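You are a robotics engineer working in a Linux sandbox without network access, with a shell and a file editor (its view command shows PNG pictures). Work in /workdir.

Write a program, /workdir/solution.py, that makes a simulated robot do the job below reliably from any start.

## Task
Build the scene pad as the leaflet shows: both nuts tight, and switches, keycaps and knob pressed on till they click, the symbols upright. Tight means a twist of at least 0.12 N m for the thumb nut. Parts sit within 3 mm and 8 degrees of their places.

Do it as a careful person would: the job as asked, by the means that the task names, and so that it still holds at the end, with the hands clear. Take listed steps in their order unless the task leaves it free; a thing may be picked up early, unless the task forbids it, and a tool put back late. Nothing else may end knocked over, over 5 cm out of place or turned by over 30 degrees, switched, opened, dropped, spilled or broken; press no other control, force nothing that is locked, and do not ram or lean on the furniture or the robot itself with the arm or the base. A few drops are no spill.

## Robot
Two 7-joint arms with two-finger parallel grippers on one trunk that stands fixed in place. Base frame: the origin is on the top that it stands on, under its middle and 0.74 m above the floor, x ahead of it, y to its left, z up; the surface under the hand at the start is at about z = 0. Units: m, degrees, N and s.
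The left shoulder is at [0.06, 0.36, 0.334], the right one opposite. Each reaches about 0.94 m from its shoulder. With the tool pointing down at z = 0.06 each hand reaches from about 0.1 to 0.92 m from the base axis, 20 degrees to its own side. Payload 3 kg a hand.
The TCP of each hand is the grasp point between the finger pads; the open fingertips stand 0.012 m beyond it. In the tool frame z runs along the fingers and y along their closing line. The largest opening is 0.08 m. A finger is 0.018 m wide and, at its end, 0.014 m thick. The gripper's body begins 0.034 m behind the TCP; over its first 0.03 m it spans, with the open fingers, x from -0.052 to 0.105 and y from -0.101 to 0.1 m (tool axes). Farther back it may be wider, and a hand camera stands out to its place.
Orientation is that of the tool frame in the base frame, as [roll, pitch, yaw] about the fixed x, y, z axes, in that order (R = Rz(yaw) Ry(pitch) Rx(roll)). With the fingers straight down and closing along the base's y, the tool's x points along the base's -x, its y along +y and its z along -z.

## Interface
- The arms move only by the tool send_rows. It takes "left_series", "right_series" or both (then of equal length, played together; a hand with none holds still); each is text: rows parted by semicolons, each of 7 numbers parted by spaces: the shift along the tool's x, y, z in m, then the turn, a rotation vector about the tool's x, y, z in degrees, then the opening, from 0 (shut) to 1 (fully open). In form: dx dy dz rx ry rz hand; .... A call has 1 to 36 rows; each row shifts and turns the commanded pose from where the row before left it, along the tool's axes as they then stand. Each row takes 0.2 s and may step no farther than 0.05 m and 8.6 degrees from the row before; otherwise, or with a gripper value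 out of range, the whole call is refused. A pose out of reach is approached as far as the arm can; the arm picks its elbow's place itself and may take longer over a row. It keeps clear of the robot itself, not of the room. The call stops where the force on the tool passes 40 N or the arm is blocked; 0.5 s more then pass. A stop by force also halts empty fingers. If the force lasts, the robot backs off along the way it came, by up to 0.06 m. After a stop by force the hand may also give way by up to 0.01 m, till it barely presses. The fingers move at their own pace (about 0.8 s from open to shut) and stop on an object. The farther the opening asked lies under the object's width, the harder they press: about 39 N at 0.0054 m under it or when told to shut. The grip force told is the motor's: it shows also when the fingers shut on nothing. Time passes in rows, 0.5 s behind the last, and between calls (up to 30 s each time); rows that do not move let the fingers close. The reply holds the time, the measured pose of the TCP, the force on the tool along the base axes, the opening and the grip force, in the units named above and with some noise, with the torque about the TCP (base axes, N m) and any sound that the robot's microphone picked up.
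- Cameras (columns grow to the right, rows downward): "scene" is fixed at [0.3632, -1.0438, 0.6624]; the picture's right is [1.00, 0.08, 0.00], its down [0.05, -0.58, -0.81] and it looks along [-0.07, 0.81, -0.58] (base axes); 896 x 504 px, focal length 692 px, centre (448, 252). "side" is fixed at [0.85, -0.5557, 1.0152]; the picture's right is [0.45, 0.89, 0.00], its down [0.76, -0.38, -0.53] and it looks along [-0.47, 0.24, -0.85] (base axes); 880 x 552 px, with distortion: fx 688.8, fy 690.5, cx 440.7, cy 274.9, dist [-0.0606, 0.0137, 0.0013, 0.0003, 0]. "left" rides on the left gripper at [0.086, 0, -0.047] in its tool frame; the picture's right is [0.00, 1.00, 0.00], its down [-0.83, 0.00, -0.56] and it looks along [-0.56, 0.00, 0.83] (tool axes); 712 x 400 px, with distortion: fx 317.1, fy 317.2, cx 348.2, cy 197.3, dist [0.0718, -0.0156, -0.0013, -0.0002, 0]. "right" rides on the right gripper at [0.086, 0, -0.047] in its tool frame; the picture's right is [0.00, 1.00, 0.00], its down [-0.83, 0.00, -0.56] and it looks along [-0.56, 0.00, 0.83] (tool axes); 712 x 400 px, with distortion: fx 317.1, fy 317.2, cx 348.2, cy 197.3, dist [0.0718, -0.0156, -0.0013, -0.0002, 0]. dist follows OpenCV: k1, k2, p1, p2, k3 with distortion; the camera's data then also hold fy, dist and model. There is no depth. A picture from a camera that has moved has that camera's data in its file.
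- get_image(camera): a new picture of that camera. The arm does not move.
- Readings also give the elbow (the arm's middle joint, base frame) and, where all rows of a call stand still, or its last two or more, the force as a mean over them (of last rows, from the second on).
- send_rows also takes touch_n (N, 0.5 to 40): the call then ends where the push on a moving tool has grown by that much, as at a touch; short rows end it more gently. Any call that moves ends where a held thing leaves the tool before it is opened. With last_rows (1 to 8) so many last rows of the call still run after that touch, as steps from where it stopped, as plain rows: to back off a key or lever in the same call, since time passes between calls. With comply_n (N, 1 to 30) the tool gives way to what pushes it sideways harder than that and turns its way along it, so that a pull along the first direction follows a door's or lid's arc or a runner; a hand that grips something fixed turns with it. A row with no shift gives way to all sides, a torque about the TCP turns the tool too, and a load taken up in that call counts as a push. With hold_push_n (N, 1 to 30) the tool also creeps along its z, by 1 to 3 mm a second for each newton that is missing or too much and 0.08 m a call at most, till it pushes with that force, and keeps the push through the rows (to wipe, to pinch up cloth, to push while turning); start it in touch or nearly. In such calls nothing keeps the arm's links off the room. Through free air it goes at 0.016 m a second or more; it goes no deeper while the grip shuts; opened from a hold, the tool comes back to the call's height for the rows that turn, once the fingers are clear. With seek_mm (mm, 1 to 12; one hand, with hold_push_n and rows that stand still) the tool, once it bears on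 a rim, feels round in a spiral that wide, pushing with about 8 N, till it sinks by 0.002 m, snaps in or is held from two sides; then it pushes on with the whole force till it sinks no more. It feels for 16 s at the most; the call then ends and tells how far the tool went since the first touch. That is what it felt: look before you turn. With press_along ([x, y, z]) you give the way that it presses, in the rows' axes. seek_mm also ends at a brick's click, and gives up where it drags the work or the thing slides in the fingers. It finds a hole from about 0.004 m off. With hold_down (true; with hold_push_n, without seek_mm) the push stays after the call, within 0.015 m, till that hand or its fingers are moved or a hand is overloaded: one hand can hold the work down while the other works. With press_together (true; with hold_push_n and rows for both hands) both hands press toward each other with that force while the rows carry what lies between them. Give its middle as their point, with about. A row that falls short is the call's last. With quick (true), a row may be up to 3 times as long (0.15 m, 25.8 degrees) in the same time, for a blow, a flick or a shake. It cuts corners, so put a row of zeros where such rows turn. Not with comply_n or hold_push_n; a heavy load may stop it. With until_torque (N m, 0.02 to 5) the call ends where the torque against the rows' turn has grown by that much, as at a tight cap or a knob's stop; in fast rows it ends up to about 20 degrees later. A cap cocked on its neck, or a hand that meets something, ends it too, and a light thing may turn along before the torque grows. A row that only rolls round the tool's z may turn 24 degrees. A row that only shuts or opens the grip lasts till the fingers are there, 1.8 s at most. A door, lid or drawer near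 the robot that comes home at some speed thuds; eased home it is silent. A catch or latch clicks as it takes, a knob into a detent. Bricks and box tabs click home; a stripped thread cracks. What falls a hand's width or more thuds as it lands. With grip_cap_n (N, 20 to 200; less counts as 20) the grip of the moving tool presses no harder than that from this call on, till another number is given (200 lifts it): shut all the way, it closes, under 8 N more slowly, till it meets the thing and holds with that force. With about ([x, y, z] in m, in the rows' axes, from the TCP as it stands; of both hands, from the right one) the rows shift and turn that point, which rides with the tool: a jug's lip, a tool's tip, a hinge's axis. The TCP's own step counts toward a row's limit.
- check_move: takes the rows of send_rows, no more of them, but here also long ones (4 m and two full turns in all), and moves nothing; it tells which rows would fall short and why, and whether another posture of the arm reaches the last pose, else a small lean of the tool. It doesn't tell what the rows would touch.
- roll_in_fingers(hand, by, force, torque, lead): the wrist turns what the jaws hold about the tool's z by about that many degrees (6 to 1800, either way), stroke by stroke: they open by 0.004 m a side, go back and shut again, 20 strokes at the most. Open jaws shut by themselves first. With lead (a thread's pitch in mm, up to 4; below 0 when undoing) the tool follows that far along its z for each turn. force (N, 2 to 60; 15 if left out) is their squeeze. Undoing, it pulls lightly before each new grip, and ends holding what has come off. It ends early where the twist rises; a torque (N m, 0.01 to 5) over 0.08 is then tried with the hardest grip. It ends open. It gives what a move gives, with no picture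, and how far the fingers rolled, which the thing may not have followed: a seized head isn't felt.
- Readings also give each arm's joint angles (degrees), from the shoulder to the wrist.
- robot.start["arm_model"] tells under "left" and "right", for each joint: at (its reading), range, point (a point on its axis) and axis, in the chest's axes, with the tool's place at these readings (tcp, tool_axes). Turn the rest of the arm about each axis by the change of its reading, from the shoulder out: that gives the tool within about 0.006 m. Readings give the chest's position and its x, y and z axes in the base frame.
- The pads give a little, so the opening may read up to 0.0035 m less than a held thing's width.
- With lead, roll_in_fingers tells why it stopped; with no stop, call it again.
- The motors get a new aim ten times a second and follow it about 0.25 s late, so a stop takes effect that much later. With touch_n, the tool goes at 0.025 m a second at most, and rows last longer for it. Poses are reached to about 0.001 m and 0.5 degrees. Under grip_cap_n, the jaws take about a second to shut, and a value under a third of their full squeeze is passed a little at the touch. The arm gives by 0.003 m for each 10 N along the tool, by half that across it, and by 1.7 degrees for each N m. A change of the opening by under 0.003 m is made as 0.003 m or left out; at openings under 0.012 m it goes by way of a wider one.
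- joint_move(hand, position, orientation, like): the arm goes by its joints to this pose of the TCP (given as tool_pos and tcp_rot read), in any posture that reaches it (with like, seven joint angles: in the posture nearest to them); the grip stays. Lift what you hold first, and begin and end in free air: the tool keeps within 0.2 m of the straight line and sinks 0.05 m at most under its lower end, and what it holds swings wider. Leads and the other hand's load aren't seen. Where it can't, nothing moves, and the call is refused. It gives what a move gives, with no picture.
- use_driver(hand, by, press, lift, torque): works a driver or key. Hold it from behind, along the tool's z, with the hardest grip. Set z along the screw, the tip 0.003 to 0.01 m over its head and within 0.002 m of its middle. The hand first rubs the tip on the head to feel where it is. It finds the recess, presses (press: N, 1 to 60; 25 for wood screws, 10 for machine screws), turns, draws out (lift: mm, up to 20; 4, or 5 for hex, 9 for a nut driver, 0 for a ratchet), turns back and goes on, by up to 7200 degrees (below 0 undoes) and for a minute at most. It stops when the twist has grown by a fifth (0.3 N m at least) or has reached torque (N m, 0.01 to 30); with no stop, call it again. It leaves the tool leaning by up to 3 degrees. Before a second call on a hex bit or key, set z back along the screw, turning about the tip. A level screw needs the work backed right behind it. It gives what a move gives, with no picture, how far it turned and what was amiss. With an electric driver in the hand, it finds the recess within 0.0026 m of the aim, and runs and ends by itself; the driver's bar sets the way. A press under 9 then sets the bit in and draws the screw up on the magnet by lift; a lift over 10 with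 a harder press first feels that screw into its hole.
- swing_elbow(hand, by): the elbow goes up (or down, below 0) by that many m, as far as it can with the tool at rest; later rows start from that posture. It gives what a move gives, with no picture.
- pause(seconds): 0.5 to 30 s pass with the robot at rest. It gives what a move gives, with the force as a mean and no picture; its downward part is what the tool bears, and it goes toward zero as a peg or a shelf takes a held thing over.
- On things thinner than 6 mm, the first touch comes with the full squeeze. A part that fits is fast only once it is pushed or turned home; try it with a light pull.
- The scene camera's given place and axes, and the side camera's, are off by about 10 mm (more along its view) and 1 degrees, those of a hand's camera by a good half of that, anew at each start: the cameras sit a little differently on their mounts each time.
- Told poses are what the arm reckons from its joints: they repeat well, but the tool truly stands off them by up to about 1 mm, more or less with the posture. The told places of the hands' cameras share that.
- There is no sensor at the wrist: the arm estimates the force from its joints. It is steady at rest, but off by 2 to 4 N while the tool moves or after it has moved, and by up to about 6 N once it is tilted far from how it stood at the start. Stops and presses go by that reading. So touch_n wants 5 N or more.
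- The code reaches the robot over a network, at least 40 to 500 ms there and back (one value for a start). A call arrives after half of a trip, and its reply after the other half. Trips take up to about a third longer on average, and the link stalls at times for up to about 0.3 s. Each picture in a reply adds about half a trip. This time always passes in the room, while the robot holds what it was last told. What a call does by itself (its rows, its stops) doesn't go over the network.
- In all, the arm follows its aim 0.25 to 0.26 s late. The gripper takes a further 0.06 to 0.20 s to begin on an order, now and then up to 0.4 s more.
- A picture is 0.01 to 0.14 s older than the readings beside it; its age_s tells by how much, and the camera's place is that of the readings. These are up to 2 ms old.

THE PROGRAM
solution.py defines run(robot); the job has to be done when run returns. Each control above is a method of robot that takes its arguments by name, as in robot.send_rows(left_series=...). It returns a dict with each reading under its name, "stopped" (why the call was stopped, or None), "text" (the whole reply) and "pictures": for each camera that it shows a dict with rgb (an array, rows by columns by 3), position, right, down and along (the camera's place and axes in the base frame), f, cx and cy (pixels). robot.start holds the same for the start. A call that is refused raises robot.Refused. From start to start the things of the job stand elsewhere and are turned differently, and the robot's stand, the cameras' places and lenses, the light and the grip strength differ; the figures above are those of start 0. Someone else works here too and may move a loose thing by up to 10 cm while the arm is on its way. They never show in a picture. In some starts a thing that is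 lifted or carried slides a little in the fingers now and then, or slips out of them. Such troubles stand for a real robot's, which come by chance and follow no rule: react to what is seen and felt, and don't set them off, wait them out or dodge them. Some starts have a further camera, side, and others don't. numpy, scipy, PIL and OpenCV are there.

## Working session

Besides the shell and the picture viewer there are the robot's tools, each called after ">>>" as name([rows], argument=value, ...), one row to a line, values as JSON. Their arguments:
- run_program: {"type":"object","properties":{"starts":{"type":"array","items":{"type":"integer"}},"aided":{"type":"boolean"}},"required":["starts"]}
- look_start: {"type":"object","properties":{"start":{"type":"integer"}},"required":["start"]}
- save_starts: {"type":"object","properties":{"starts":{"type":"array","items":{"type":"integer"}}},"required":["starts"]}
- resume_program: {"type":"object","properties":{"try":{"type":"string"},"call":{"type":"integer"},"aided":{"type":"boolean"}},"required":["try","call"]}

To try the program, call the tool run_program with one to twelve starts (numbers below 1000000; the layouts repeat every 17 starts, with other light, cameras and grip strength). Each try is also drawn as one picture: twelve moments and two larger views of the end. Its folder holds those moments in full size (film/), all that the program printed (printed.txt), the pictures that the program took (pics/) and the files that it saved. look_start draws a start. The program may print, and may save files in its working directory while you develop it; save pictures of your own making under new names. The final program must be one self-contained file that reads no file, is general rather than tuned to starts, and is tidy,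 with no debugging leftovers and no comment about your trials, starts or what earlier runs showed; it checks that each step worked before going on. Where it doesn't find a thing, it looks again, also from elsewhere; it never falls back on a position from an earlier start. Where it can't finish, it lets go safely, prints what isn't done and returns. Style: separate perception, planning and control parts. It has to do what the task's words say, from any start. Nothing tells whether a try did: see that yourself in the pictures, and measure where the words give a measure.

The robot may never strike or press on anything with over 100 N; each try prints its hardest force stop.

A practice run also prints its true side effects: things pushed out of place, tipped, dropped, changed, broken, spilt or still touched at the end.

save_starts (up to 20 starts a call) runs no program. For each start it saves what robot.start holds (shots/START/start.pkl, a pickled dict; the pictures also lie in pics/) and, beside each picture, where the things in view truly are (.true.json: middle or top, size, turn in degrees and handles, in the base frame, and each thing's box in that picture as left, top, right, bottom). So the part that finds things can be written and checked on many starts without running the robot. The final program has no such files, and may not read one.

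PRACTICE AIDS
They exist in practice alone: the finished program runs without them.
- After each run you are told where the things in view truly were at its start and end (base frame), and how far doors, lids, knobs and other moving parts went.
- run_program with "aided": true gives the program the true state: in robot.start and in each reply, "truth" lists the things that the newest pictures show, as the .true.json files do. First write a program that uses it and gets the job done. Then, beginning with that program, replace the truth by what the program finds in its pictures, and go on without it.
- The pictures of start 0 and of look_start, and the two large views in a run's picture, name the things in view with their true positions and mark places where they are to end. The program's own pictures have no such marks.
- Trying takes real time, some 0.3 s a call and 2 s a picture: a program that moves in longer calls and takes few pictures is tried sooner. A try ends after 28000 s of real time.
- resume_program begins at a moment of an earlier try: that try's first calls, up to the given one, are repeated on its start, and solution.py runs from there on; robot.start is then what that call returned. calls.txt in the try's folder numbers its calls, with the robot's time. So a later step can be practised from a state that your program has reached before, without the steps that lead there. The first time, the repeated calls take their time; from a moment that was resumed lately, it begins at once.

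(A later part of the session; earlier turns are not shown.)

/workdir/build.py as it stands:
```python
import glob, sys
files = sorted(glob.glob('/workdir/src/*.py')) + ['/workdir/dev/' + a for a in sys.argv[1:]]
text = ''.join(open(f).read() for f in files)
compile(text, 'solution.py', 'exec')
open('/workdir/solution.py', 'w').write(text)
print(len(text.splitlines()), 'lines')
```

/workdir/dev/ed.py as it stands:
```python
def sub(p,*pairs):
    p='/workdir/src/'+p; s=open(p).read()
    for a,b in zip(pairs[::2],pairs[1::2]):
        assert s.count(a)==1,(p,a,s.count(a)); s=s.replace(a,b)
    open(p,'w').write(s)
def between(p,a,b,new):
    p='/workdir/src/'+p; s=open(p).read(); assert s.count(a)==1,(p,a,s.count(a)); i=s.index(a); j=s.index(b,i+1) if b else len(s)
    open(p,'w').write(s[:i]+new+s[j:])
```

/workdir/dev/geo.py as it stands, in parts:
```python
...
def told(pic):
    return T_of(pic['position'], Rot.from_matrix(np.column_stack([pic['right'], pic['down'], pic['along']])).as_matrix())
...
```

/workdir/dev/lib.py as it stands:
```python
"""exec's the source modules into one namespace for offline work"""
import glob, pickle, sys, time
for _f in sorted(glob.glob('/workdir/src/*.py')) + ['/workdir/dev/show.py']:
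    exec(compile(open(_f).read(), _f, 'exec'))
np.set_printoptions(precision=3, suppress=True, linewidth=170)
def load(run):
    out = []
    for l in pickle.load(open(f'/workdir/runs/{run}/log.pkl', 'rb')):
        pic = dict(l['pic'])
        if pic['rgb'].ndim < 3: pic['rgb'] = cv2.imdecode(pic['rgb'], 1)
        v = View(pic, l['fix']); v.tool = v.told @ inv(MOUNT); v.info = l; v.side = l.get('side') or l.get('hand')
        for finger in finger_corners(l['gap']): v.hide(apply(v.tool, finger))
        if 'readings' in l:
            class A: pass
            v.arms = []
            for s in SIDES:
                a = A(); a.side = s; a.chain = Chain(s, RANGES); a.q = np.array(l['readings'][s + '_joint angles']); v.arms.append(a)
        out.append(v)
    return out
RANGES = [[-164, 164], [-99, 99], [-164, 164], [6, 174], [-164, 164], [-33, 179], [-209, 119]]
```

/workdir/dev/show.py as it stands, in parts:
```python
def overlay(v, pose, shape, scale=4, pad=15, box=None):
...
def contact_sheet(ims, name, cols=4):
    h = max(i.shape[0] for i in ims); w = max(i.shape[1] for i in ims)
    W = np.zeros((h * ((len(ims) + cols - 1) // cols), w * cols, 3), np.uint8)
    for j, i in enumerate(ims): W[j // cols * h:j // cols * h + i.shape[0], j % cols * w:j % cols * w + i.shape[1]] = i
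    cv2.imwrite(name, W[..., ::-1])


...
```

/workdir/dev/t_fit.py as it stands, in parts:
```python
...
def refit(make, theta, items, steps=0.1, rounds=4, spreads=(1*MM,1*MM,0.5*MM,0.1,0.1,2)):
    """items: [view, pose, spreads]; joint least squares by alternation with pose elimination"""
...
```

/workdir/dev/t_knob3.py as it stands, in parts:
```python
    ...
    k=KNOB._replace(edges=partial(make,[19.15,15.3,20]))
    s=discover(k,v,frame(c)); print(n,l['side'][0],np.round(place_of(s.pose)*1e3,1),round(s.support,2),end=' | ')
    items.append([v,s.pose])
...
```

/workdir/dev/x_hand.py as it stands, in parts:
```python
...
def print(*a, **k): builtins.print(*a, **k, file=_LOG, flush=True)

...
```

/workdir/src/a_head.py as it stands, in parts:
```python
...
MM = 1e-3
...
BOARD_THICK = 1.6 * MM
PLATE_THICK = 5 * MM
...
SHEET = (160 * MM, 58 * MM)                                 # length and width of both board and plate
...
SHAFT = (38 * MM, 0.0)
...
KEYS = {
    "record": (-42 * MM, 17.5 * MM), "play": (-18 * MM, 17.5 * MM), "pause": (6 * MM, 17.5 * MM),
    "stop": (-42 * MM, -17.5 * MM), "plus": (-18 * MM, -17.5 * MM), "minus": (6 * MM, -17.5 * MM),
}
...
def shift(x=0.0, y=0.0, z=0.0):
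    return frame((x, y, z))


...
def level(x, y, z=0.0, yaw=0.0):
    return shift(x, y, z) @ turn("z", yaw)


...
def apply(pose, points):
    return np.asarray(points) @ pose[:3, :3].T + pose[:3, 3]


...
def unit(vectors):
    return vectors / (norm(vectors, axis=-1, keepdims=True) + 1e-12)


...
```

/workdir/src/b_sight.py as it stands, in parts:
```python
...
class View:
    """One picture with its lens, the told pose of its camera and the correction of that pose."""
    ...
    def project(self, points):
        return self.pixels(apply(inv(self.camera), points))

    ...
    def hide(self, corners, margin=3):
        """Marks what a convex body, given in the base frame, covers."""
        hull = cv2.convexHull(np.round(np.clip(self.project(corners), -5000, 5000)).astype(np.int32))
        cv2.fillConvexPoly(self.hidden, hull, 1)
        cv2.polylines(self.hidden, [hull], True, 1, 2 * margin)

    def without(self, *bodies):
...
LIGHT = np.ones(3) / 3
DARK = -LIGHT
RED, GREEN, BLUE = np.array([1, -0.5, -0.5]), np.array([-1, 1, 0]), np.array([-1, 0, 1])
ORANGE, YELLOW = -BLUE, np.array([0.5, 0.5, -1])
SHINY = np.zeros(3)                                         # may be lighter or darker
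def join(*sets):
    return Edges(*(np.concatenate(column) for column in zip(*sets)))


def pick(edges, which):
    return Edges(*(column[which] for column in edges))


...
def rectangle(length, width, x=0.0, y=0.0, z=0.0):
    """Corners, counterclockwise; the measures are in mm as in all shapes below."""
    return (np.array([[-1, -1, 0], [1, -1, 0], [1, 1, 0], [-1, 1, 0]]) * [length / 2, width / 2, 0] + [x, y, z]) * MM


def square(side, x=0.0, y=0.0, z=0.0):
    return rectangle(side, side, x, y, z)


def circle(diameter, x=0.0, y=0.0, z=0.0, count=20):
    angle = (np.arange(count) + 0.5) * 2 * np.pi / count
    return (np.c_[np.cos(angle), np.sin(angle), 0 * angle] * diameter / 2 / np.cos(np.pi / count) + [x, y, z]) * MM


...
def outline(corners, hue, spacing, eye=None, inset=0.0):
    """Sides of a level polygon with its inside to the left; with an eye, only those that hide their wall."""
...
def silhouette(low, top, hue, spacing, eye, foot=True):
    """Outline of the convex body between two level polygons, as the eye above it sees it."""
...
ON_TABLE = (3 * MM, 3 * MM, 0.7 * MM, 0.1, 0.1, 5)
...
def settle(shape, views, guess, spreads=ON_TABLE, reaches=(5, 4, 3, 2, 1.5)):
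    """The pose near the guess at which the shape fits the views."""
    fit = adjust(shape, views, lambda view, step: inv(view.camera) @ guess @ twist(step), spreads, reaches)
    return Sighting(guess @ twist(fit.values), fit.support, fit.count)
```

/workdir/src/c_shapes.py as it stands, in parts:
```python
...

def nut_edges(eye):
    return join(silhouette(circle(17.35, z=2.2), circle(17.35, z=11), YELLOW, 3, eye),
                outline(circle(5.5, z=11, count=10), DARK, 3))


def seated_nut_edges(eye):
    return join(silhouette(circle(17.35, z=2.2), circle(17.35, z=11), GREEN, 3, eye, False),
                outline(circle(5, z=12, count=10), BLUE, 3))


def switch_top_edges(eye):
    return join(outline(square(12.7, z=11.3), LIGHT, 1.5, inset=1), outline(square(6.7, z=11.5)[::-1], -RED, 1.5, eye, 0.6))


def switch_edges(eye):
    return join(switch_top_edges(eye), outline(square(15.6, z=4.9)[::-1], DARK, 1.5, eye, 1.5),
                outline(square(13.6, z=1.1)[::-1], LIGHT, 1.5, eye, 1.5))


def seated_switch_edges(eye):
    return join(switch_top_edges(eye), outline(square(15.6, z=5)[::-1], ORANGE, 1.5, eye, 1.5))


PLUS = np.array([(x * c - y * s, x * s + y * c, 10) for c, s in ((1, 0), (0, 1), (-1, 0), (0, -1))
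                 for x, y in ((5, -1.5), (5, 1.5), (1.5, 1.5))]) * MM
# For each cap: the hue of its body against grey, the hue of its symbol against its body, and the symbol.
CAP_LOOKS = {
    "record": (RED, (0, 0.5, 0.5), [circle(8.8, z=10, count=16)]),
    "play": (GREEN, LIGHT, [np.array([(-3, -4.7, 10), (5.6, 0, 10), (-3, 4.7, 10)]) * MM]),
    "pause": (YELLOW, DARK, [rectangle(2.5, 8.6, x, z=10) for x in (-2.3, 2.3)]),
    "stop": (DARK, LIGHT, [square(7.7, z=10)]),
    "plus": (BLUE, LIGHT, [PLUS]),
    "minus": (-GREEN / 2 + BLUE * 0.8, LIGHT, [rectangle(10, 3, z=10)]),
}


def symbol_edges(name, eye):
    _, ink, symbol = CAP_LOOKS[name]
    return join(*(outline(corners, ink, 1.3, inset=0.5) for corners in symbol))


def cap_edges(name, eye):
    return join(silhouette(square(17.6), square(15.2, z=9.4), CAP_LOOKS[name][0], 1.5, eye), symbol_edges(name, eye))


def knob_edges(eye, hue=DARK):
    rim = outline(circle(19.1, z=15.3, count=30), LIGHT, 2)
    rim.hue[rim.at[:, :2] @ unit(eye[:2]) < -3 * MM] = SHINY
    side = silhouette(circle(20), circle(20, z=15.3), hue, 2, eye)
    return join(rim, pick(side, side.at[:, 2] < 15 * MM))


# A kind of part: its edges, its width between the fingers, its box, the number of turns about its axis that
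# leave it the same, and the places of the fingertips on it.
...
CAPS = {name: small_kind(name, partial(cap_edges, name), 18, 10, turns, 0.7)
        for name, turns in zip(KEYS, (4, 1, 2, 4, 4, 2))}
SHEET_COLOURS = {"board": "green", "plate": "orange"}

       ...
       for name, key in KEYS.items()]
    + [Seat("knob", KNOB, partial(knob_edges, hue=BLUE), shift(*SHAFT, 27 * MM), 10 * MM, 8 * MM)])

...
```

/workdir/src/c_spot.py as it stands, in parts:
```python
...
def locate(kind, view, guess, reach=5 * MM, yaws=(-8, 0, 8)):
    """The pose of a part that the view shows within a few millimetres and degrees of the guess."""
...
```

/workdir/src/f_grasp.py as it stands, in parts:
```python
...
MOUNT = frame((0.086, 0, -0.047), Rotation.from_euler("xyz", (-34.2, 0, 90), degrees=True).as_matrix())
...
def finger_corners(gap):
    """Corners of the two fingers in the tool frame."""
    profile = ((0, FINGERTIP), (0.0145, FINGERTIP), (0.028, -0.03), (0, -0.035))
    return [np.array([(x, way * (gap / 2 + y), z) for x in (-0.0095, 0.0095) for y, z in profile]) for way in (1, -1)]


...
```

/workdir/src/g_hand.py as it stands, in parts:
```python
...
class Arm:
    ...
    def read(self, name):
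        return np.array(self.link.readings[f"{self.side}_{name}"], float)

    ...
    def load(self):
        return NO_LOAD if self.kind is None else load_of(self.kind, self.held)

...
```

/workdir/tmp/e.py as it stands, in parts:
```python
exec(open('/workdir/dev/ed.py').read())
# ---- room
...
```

```bash
cd /workdir; cat > dev/t_sw0.py <<'E'
exec(open('/workdir/dev/t_fit.py').read())
keep=[]
for run in ('031_start0','031_start4'):
    V=load(run); seen=set()
    for f in pickle.load(open(f'runs/{run}/fits.pkl','rb')):
        n=f['views'][0]
        if f['who']=='watch_hold' and n not in seen:
            seen.add(n); keep.append((run,n,f['shape'],f['guess'],f['pose'],f['support'],V[n].info))
    del V
pickle.dump(keep,open('tmp/held.pkl','wb'))
from collections import Counter; print(Counter(k[2] for k in keep))
E
python dev/t_sw0.py; cat > dev/t_held.py <<'E'
exec(open('/workdir/dev/t_fit.py').read())
def view_of(l):
    pic=dict(l['pic']); pic['rgb']=cv2.imdecode(pic['rgb'],1); v=View(pic,l['fix']); v.tool=v.told@inv(MOUNT); v.info=l
    for finger in finger_corners(l['gap']): v.hide(apply(v.tool,finger))
    return v
HELD=pickle.load(open('/workdir/tmp/held.pkl','rb'))
E
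cat > dev/t_sw1.py <<'E'
exec(open('/workdir/dev/t_held.py').read())
sw=[k for k in HELD if k[2]=='switch_edges']
ims=[]
for k in sw[::9][:8]:
    v=view_of(k[6]); ims.append(overlay(v,k[4],switch_edges,5,box=(310,280,386,375)))
contact_sheet(ims,'tmp/a.png',4)
E
python dev/t_sw1.py
```

```text
Counter({'cap_edges play': 60, 'switch_edges': 55, 'nut_edges': 24, 'board_edges': 7, 'plate_edges': 6, 'cap_edges record': 6, 'cap_edges pause': 3, 'cap_edges stop': 3, 'cap_edges plus': 3, 'cap_edges minus': 3})
```

View /workdir/tmp/a.png

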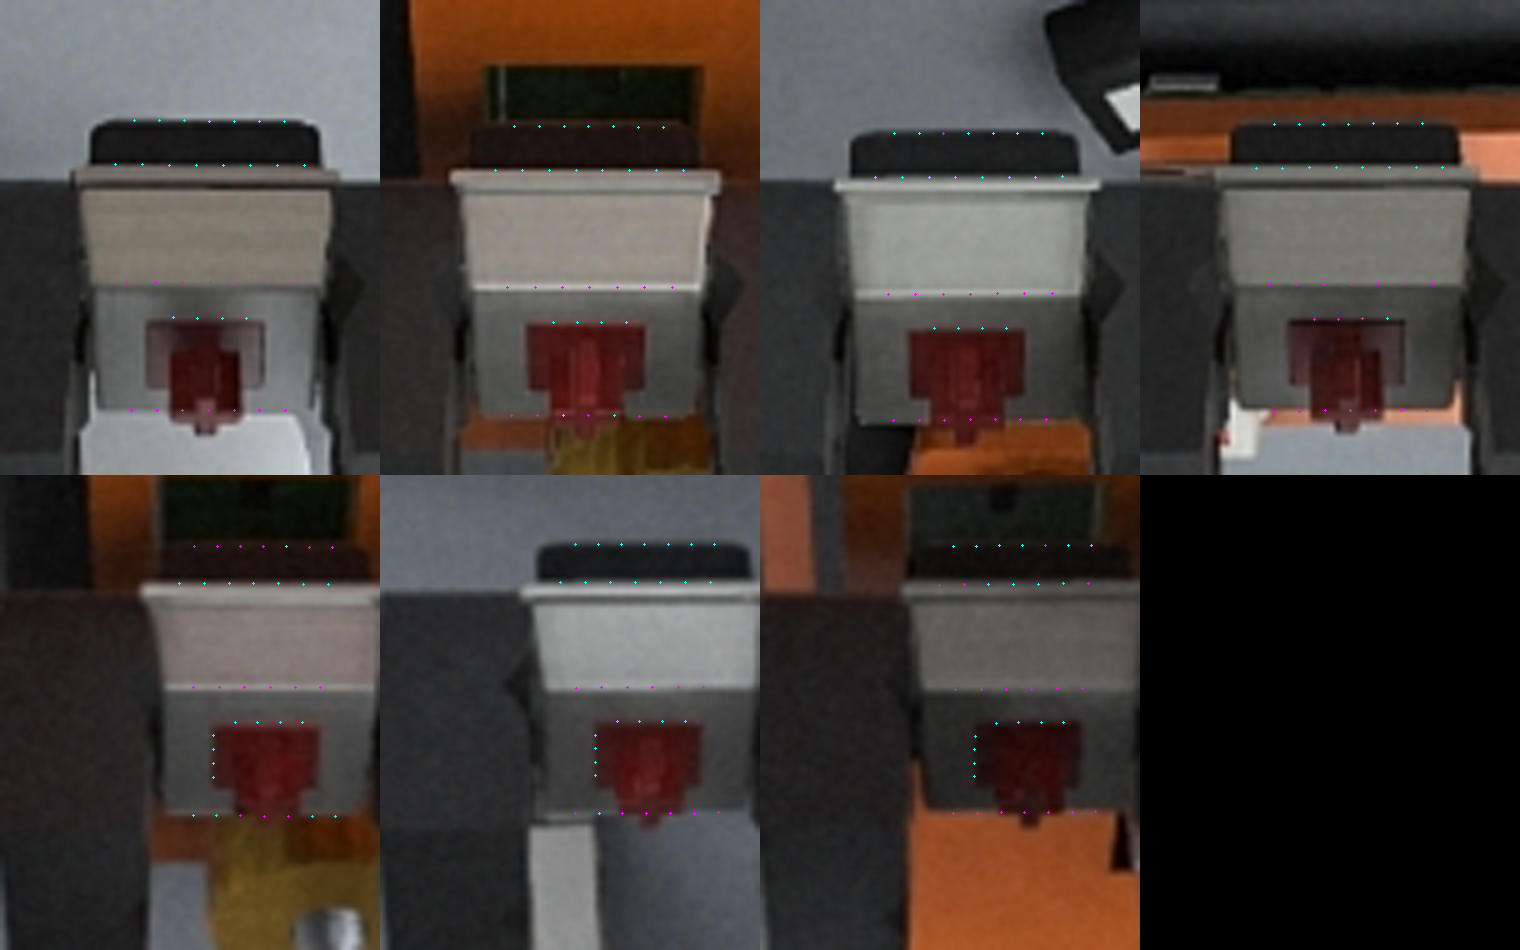

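```bash
cd /workdir; cat > dev/t_sw2.py <<'E'
exec(open('/workdir/dev/t_held.py').read())
ims=[]
for name,step,cnt in (('nut_edges',5,5),('cap_edges record',4,2),('cap_edges play',30,2),('cap_edges pause',3,1),('cap_edges stop',2,2),('cap_edges plus',2,1),('cap_edges minus',2,2)):
  for k in [k for k in HELD if k[2]==name][::step][:cnt]:
    v=view_of(k[6]); shape=nut_edges if name[0]=='n' else CAPS[name.split()[1]].edges
    c=v.project(apply(k[4],(0,0,0.005))).astype(int)
    ims.append(overlay(v,k[4],shape,4,box=(c[0]-38,min(c[1]-40,320),c[0]+38,min(c[1]+40,400))))
contact_sheet(ims,'tmp/a.png',5)
E
python dev/t_sw2.py
```

```text
(no output)
```

View /workdir/tmp/a.png

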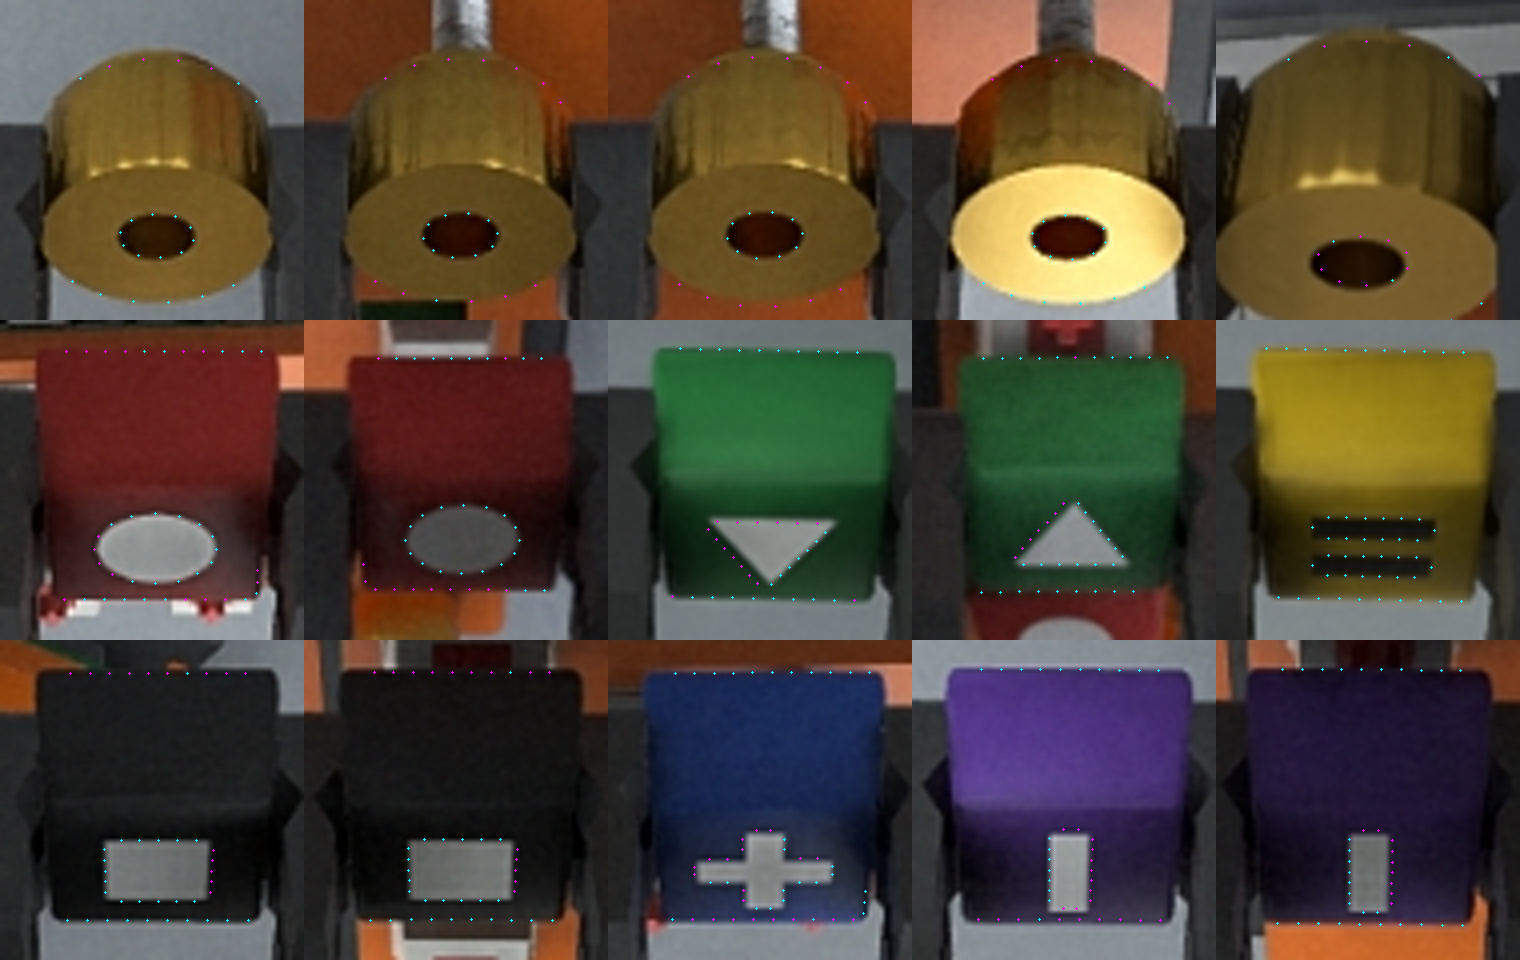

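```bash
cd /workdir; cat > dev/t_sw3.py <<'E'
exec(open('/workdir/dev/t_held.py').read())
SP=(MM,MM,0.2*MM,0.2,0.2,1)
def items(name,step=1): return [[view_of(k[6]),k[4],SP] for k in [k for k in HELD if k[2]==name and k[5]>0.3][::step]]
def capmake(name,sym):
    def make(th,eye):
        return join(silhouette(square(th[0]),square(th[1],z=9.4),CAP_LOOKS[name][0],1.5,eye),*(outline(c,CAP_LOOKS[name][1],1.3,inset=0.5) for c in sym(th[2:])))
    return make
plus=lambda t:[np.array([(x*c-y*s,x*s+y*c,10) for c,s in ((1,0),(0,1),(-1,0),(0,-1)) for x,y in ((t[0],-t[1]),(t[0],t[1]),(t[1],t[1]))])*MM]
import io,contextlib
def q(*a,**k):
    b=io.StringIO()
    with contextlib.redirect_stdout(b): th=refit(*a,**k)
    print(b.getvalue().split('\n')[-3][:130]); return th
for name,sym,t0,st in (('record',lambda t:[circle(t[0],z=10,count=16)],[8.8],1),
   ('play',lambda t:[np.array([(t[0],-t[1],10),(t[2],0,10),(t[0],t[1],10)])*MM],[-3,4.7,5.6],6),
   ('pause',lambda t:[rectangle(t[0],t[1],x,z=10) for x in (-t[2],t[2])],[2.5,8.6,2.3],1),
   ('stop',lambda t:[square(t[0],z=10)],[7.7],1),('plus',plus,[5,1.5],1),('minus',lambda t:[rectangle(t[0],t[1],z=10)],[10,3],1)):
    print(name,end=' '); q(capmake(name,sym),[17.6,15.2]+t0,items('cap_edges '+name,st))
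def sw(th,eye):
    near=lambda side,z,hue: outline(square(side,z=z)[::-1],hue,1.5,eye,1.5)
    red=outline(square(th[0],z=11.5),RED,1.2,inset=0.6)
    return join(pick(red,red.at[:,:2]@unit(eye[:2])>-MM),near(12.7,th[1],SHINY),near(15.6,th[2],DARK),near(13.6,th[3],LIGHT))
it=[i for i in items('switch_edges',2) if abs((inv(i[0].tool)@i[1])[2,3]-0.0155)<0.0012]
th=q(sw,[6.7,11.3,4.9,1.1],it); print(np.round([i[-1].support for i in it],2))
def nut(th,eye): return join(outline(circle(th[0],z=11),SHINY,3),outline(circle(th[1],z=11,count=10),DARK,1.5))
it=items('nut_edges',2); q(nut,[17.35,5.5],it); print(np.round([i[-1].support for i in it],2))
E
python dev/t_sw3.py
```

```text
record [17.97 15.63  8.55] support 0.79 [0.86 0.61 0.74 1.   0.72 0.81]
play [17.8  15.46 -3.38  4.72  4.79] support 0.93 [0.95 0.95 1.   0.97 0.9  1.   0.87 0.95 0.87 0.84]
pause [17.6  15.32  2.52  8.6   2.26] support 0.86 [1.   0.81 0.77]
stop [18.42 15.43  7.41] support 0.96 [0.95 1.   0.92]
plus [18.04 15.68  4.83  1.35] support 0.99 [1.   1.   0.98]
minus [18.3  14.96  9.49  2.7 ] support 0.89 [0.78 0.89 1.  ]
[ 6.62 11.51  4.88  1.13] support 0.92 [0.97 1.   1.   1.   1.   0.97 1.   0.81 0.88 0.81 0.97 0.84 1.   1.   1.   0.82 0.84 0.79 
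[0.97 1.   1.   1.   1.   0.97 1.   0.81 0.88 0.81 0.97 0.84 1.   1.   1.   0.82 0.84 0.79 1.   0.94 0.78 0.94 0.94 0.91]
[17.15  5.65] support 0.91 [0.95 0.95 1.   0.86 0.64 0.59 1.   1.   1.   1.   0.95 1.  ]
[0.95 0.95 1.   0.86 0.64 0.59 1.   1.   1.   1.   0.95 1.  ]
```

```bash
cd /workdir; python - <<'E'
exec(open('dev/ed.py').read())
sub('b_sight.py','''        hull = cv2.convexHull(np.round(np.clip(self.project(corners), -5000, 5000)).astype(np.int32))
        cv2.fillConvexPoly(self.hidden, hull, 1)
        cv2.polylines(self.hidden, [hull], True, 1, 2 * margin)
''','''        points = apply(inv(self.camera), np.linspace(corners[:, None], corners, 16).reshape(-1, 3))
        pixels = self.pixels(points[points[:, 2] > 0.01])
        if len(pixels):
            hull = cv2.convexHull(np.round(pixels).astype(np.int32))
            cv2.fillConvexPoly(self.hidden, hull, 1)
            cv2.polylines(self.hidden, [hull], True, 1, 2 * margin)
''')
between('c_shapes.py','def nut_edges(eye):','# For each cap:','''def nut_edges(eye):
    return join(silhouette(circle(17.35, z=2.2), circle(17.35, z=11), YELLOW, 3, eye),
                outline(circle(5.6, z=11, count=10), DARK, 3))


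def nut_marks(eye):
    return join(outline(circle(17.2, z=11), SHINY, 3), outline(circle(5.6, z=11, count=16), DARK, 3))


def seated_nut_edges(eye):
    return join(silhouette(circle(17.35, z=2.2), circle(17.35, z=11), GREEN, 3, eye, False),
                outline(circle(5, z=12, count=10), BLUE, 3))


def near_sides(side, z, hue, eye):
    """The sides of a square that face the eye; the hue is that of their outer neighbour against them."""
    return outline(square(side, z=z)[::-1], hue, 1.5, eye, 1.5)


def stem_edges(eye):
    red = outline(square(6.65, z=11.5), RED, 1.2, inset=0.6)
    return pick(red, red.at[:, :2] @ unit(eye[:2]) > -MM)


def switch_edges(eye):
    return join(stem_edges(eye), outline(square(12.7, z=11.4), LIGHT, 1.5, inset=1), near_sides(15.6, 4.9, DARK, eye),
                near_sides(13.6, 1.1, LIGHT, eye))


def switch_marks(eye):
    return join(stem_edges(eye), near_sides(12.7, 11.5, SHINY, eye), near_sides(15.6, 4.9, DARK, eye))


def seated_switch_edges(eye):
    return join(stem_edges(eye), outline(square(12.7, z=11.4), SHINY, 1.5, inset=1), near_sides(15.6, 5, ORANGE, eye))


PLUS = np.array([(x * c - y * s, x * s + y * c, 10) for c, s in ((1, 0), (0, 1), (-1, 0), (0, -1))
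                 for x, y in ((4.85, -1.4), (4.85, 1.4), (1.4, 1.4))]) * MM
''')
sub('c_shapes.py','circle(8.8, z=10, count=16)','circle(8.6, z=10, count=16)',
 '[(-3, -4.7, 10), (5.6, 0, 10), (-3, 4.7, 10)]','[(-3.3, -4.75, 10), (4.9, 0, 10), (-3.3, 4.75, 10)]',
 'square(7.7, z=10)','square(7.5, z=10)','rectangle(10, 3, z=10)','rectangle(9.6, 2.75, z=10)',
 'silhouette(square(17.6), square(15.2, z=9.4)','silhouette(square(17.8), square(15.3, z=9.4)',
 '''def knob_edges(eye, hue=DARK):
    rim = outline(circle(19.1, z=15.3, count=30), LIGHT, 2)
    rim.hue[rim.at[:, :2] @ unit(eye[:2]) < -3 * MM] = SHINY
    side = silhouette(circle(20), circle(20, z=15.3), hue, 2, eye)
    return join(rim, pick(side, side.at[:, 2] < 15 * MM))
''','''def knob_edges(eye):
    rim = outline(circle(19.1, z=15.3, count=30), LIGHT, 2)
    rim.hue[rim.at[:, :2] @ unit(eye[:2]) < -3 * MM] = SHINY
    side = silhouette(circle(20), circle(20, z=15.3), DARK, 2, eye)
    return join(rim, pick(side, side.at[:, 2] < 15 * MM))
''')
between('c_shapes.py','# A kind of part:','SHEET_COLOURS =','''# A kind of part: its edges, those of them that show against any background, the support that a true sighting
# has at least, its width between the fingers, its box, the number of turns about its axis that leave it the
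# same, and the places of the fingertips on it.
Kind = namedtuple("Kind", "name edges marks sure width size turns grips")


def small_kind(name, edges, marks, sure, width, height, turns, tips):
    grips = [level(0, 0, tips * MM, yaw) for yaw in range(0, 360, 30 if turns == 12 else 90)]
    return Kind(name, edges, marks, sure, width * MM, np.array([width, width, height]) * MM, turns, grips)


BOARD = Kind("board", board_edges, board_edges, 0.42, 12 * MM, np.array([*SHEET, BOARD_THICK]), 1,
             [level(*SHAFT, 2.8 * MM, yaw) for yaw in (90, -90)])
PLATE = Kind("plate", plate_edges, plate_edges, 0.42, SHEET[1], np.array([*SHEET, PLATE_THICK]), 1,
             [level(0, 0, 0.5 * MM, yaw) @ shift(-22 * MM) for yaw in (0, 180)])
NUT = small_kind("nut", nut_edges, nut_marks, 0.52, 17.4, 11, 12, 4.5)
SWITCH = small_kind("switch", switch_edges, switch_marks, 0.42, 15.6, 15, 4, 3)
KNOB = small_kind("knob", knob_edges, knob_edges, 0.3, 20, 16, 12, 4)
CAPS = {name: small_kind(name, partial(cap_edges, name), partial(symbol_edges, name), 0.48, 18, 10, turns, 0.7)
        for name, turns in zip(KEYS, (4, 1, 2, 4, 4, 2))}
''')
sub('c_shapes.py','partial(knob_edges, hue=BLUE)','knob_edges')
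E
cat > dev/t_regress.py <<'E'
# refits logged fits with the present models
exec(open('/workdir/dev/t_held.py').read())
from collections import defaultdict
KINDS={k.name:k for k in [BOARD,PLATE,NUT,SWITCH,KNOB,*CAPS.values()]}
res=defaultdict(list)
for run in sys.argv[1:]:
    L=pickle.load(open(f'runs/{run}/log.pkl','rb')); seen=set()
    for f in pickle.load(open(f'runs/{run}/fits.pkl','rb')):
        n=f['views'][0]; name=f['shape'].replace('cap_edges ','').replace('_edges','')
        if name not in KINDS or (n,f['who']) in seen or name in SHEET_COLOURS: continue
        seen.add((n,f['who'])); k=KINDS[name]; v=view_of(L[n])
        if f['who']=='watch_hold': res[name,'held'].append((f['support'],settle(k.marks,[v],f['guess'],(MM,MM,0.2*MM,0.2,0.2,1)).support))
        elif f['who'] in('discover','<genexpr>'):
            s=locate(k,v,f['pose']); res[name,f['who']].append((f['support'],s.support,settle(k.marks,[v],s.pose,ON_TABLE,(2,1.5)).support))
for key in sorted(res):
    a=np.array(res[key]); a=a[np.argsort(a[:,1])]
    print(key,len(a),'mean',a.mean(0).round(2),'lowest',' '.join('/'.join('%.2f'%x for x in r) for r in a[:5]))
E
python dev/t_regress.py 031_start0 031_start4 031_start2
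```

```text
('knob', 'discover') 7 mean [0.25 0.23 0.23] lowest 0.20/0.19/0.21 0.27/0.20/0.21 0.27/0.20/0.29 0.23/0.22/0.19 0.27/0.22/0.25
('minus', '<genexpr>') 2 mean [0.89 0.94 1.  ] lowest 0.80/0.88/1.00 0.99/1.00/1.00
('minus', 'discover') 1 mean [0.99 0.99 1.  ] lowest 0.99/0.99/1.00
('minus', 'held') 3 mean [0.62 1.  ] lowest 0.47/1.00 0.63/1.00 0.76/1.00
('nut', '<genexpr>') 21 mean [0.79 0.85 0.85] lowest 0.36/0.42/0.25 0.44/0.44/0.39 0.78/0.75/0.92 0.78/0.81/0.89 0.00/0.83/1.00
('nut', 'discover') 23 mean [0.52 0.62 0.59] lowest 0.25/0.22/0.25 0.28/0.25/0.22 0.28/0.28/0.33 0.31/0.31/0.28 0.33/0.31/0.22
('nut', 'held') 29 mean [0.64 0.9 ] lowest 0.28/0.20 0.43/0.68 0.43/0.71 0.43/0.71 0.86/0.77
('pause', '<genexpr>') 2 mean [0.93 0.96 1.  ] lowest 0.89/0.92/1.00 0.97/1.00/1.00
('pause', 'discover') 1 mean [0.94 0.99 1.  ] lowest 0.94/0.99/1.00
('pause', 'held') 3 mean [0.85 1.  ] lowest 1.00/1.00 0.81/1.00 0.75/1.00
('play', '<genexpr>') 12 mean [0.73 0.9  1.  ] lowest 0.66/0.81/1.00 0.72/0.84/1.00 0.66/0.84/1.00 0.57/0.84/1.00 0.59/0.86/1.00
('play', 'discover') 6 mean [0.79 0.91 1.  ] lowest 0.73/0.85/1.00 0.74/0.89/1.00 0.74/0.91/1.00 0.78/0.94/1.00 0.85/0.94/1.00
('play', 'held') 60 mean [0.73 1.  ] lowest 0.62/1.00 0.74/1.00 0.74/1.00 0.76/1.00 0.74/1.00
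('plus', '<genexpr>') 4 mean [0.89 0.94 1.  ] lowest 0.81/0.87/1.00 0.87/0.94/1.00 0.88/0.97/1.00 1.00/1.00/1.00
('plus', 'discover') 2 mean [0.92 0.91 1.  ] lowest 0.86/0.86/1.00 0.97/0.96/1.00
('plus', 'held') 3 mean [0.69 1.  ] lowest 0.57/1.00 0.68/1.00 0.82/1.00
('record', '<genexpr>') 8 mean [0.91 0.97 1.  ] lowest 0.78/0.86/1.00 0.73/0.96/1.00 0.90/0.97/1.00 0.94/0.97/1.00 0.95/1.00/1.00
('record', 'discover') 4 mean [0.98 0.99 1.  ] lowest 0.93/0.94/1.00 1.00/1.00/1.00 1.00/1.00/1.00 1.00/1.00/1.00
('record', 'held') 6 mean [0.68 1.  ] lowest 0.63/1.00 0.53/1.00 0.57/1.00 0.87/1.00 0.68/1.00
('stop', '<genexpr>') 2 mean [0.79 0.9  1.  ] lowest 0.76/0.87/1.00 0.83/0.94/1.00
('stop', 'discover') 1 mean [0.99 1.   1.  ] lowest 0.99/1.00/1.00
('stop', 'held') 3 mean [0.63 1.  ] lowest 0.65/1.00 0.62/1.00 0.62/1.00
('switch', '<genexpr>') 38 mean [0.75 0.8  0.9 ] lowest 0.57/0.57/0.92 0.57/0.58/0.65 0.47/0.62/0.81 0.60/0.64/0.85 0.59/0.65/0.62
('switch', 'discover') 20 mean [0.8  0.81 0.9 ] lowest 0.38/0.37/0.33 0.65/0.67/0.85 0.82/0.76/0.82 0.76/0.78/1.00 0.73/0.78/1.00
('switch', 'held') 55 mean [0.56 0.94] lowest 0.32/0.23 0.76/0.50 0.45/0.75 0.48/0.79 0.52/0.83
```

```bash
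cd /workdir; grep -n "sure\|marks" src/*.py | cut -c1-150; python build.py show.py x_log.py
```

```text
src/b_sight.py:123:    """Corners, counterclockwise; the measures are in mm as in all shapes below."""
src/c_shapes.py:50:def nut_marks(eye):
src/c_shapes.py:74:def switch_marks(eye):
src/c_shapes.py:114:Kind = namedtuple("Kind", "name edges marks sure width size turns grips")
src/c_shapes.py:117:def small_kind(name, edges, marks, sure, width, height, turns, tips):
src/c_shapes.py:119:    return Kind(name, edges, marks, sure, width * MM, np.array([width, width, height]) * MM, turns, grips)
src/c_shapes.py:126:NUT = small_kind("nut", nut_edges, nut_marks, 0.52, 17.4, 11, 12, 4.5)
src/c_shapes.py:127:SWITCH = small_kind("switch", switch_edges, switch_marks, 0.42, 15.6, 15, 4, 3)
src/c_watch.py:120:        """Measures the pad anew, since it slides easily. Tells whether it was found."""
src/f_grasp.py:74:# The leaning grips, the surest first: the tilts, how far short the fingers stay and how far they sweep.
src/h_job.py:161:        """Measures the held part in the fingers, where it may have slid down, and returns the view without it."""
1993 lines
```

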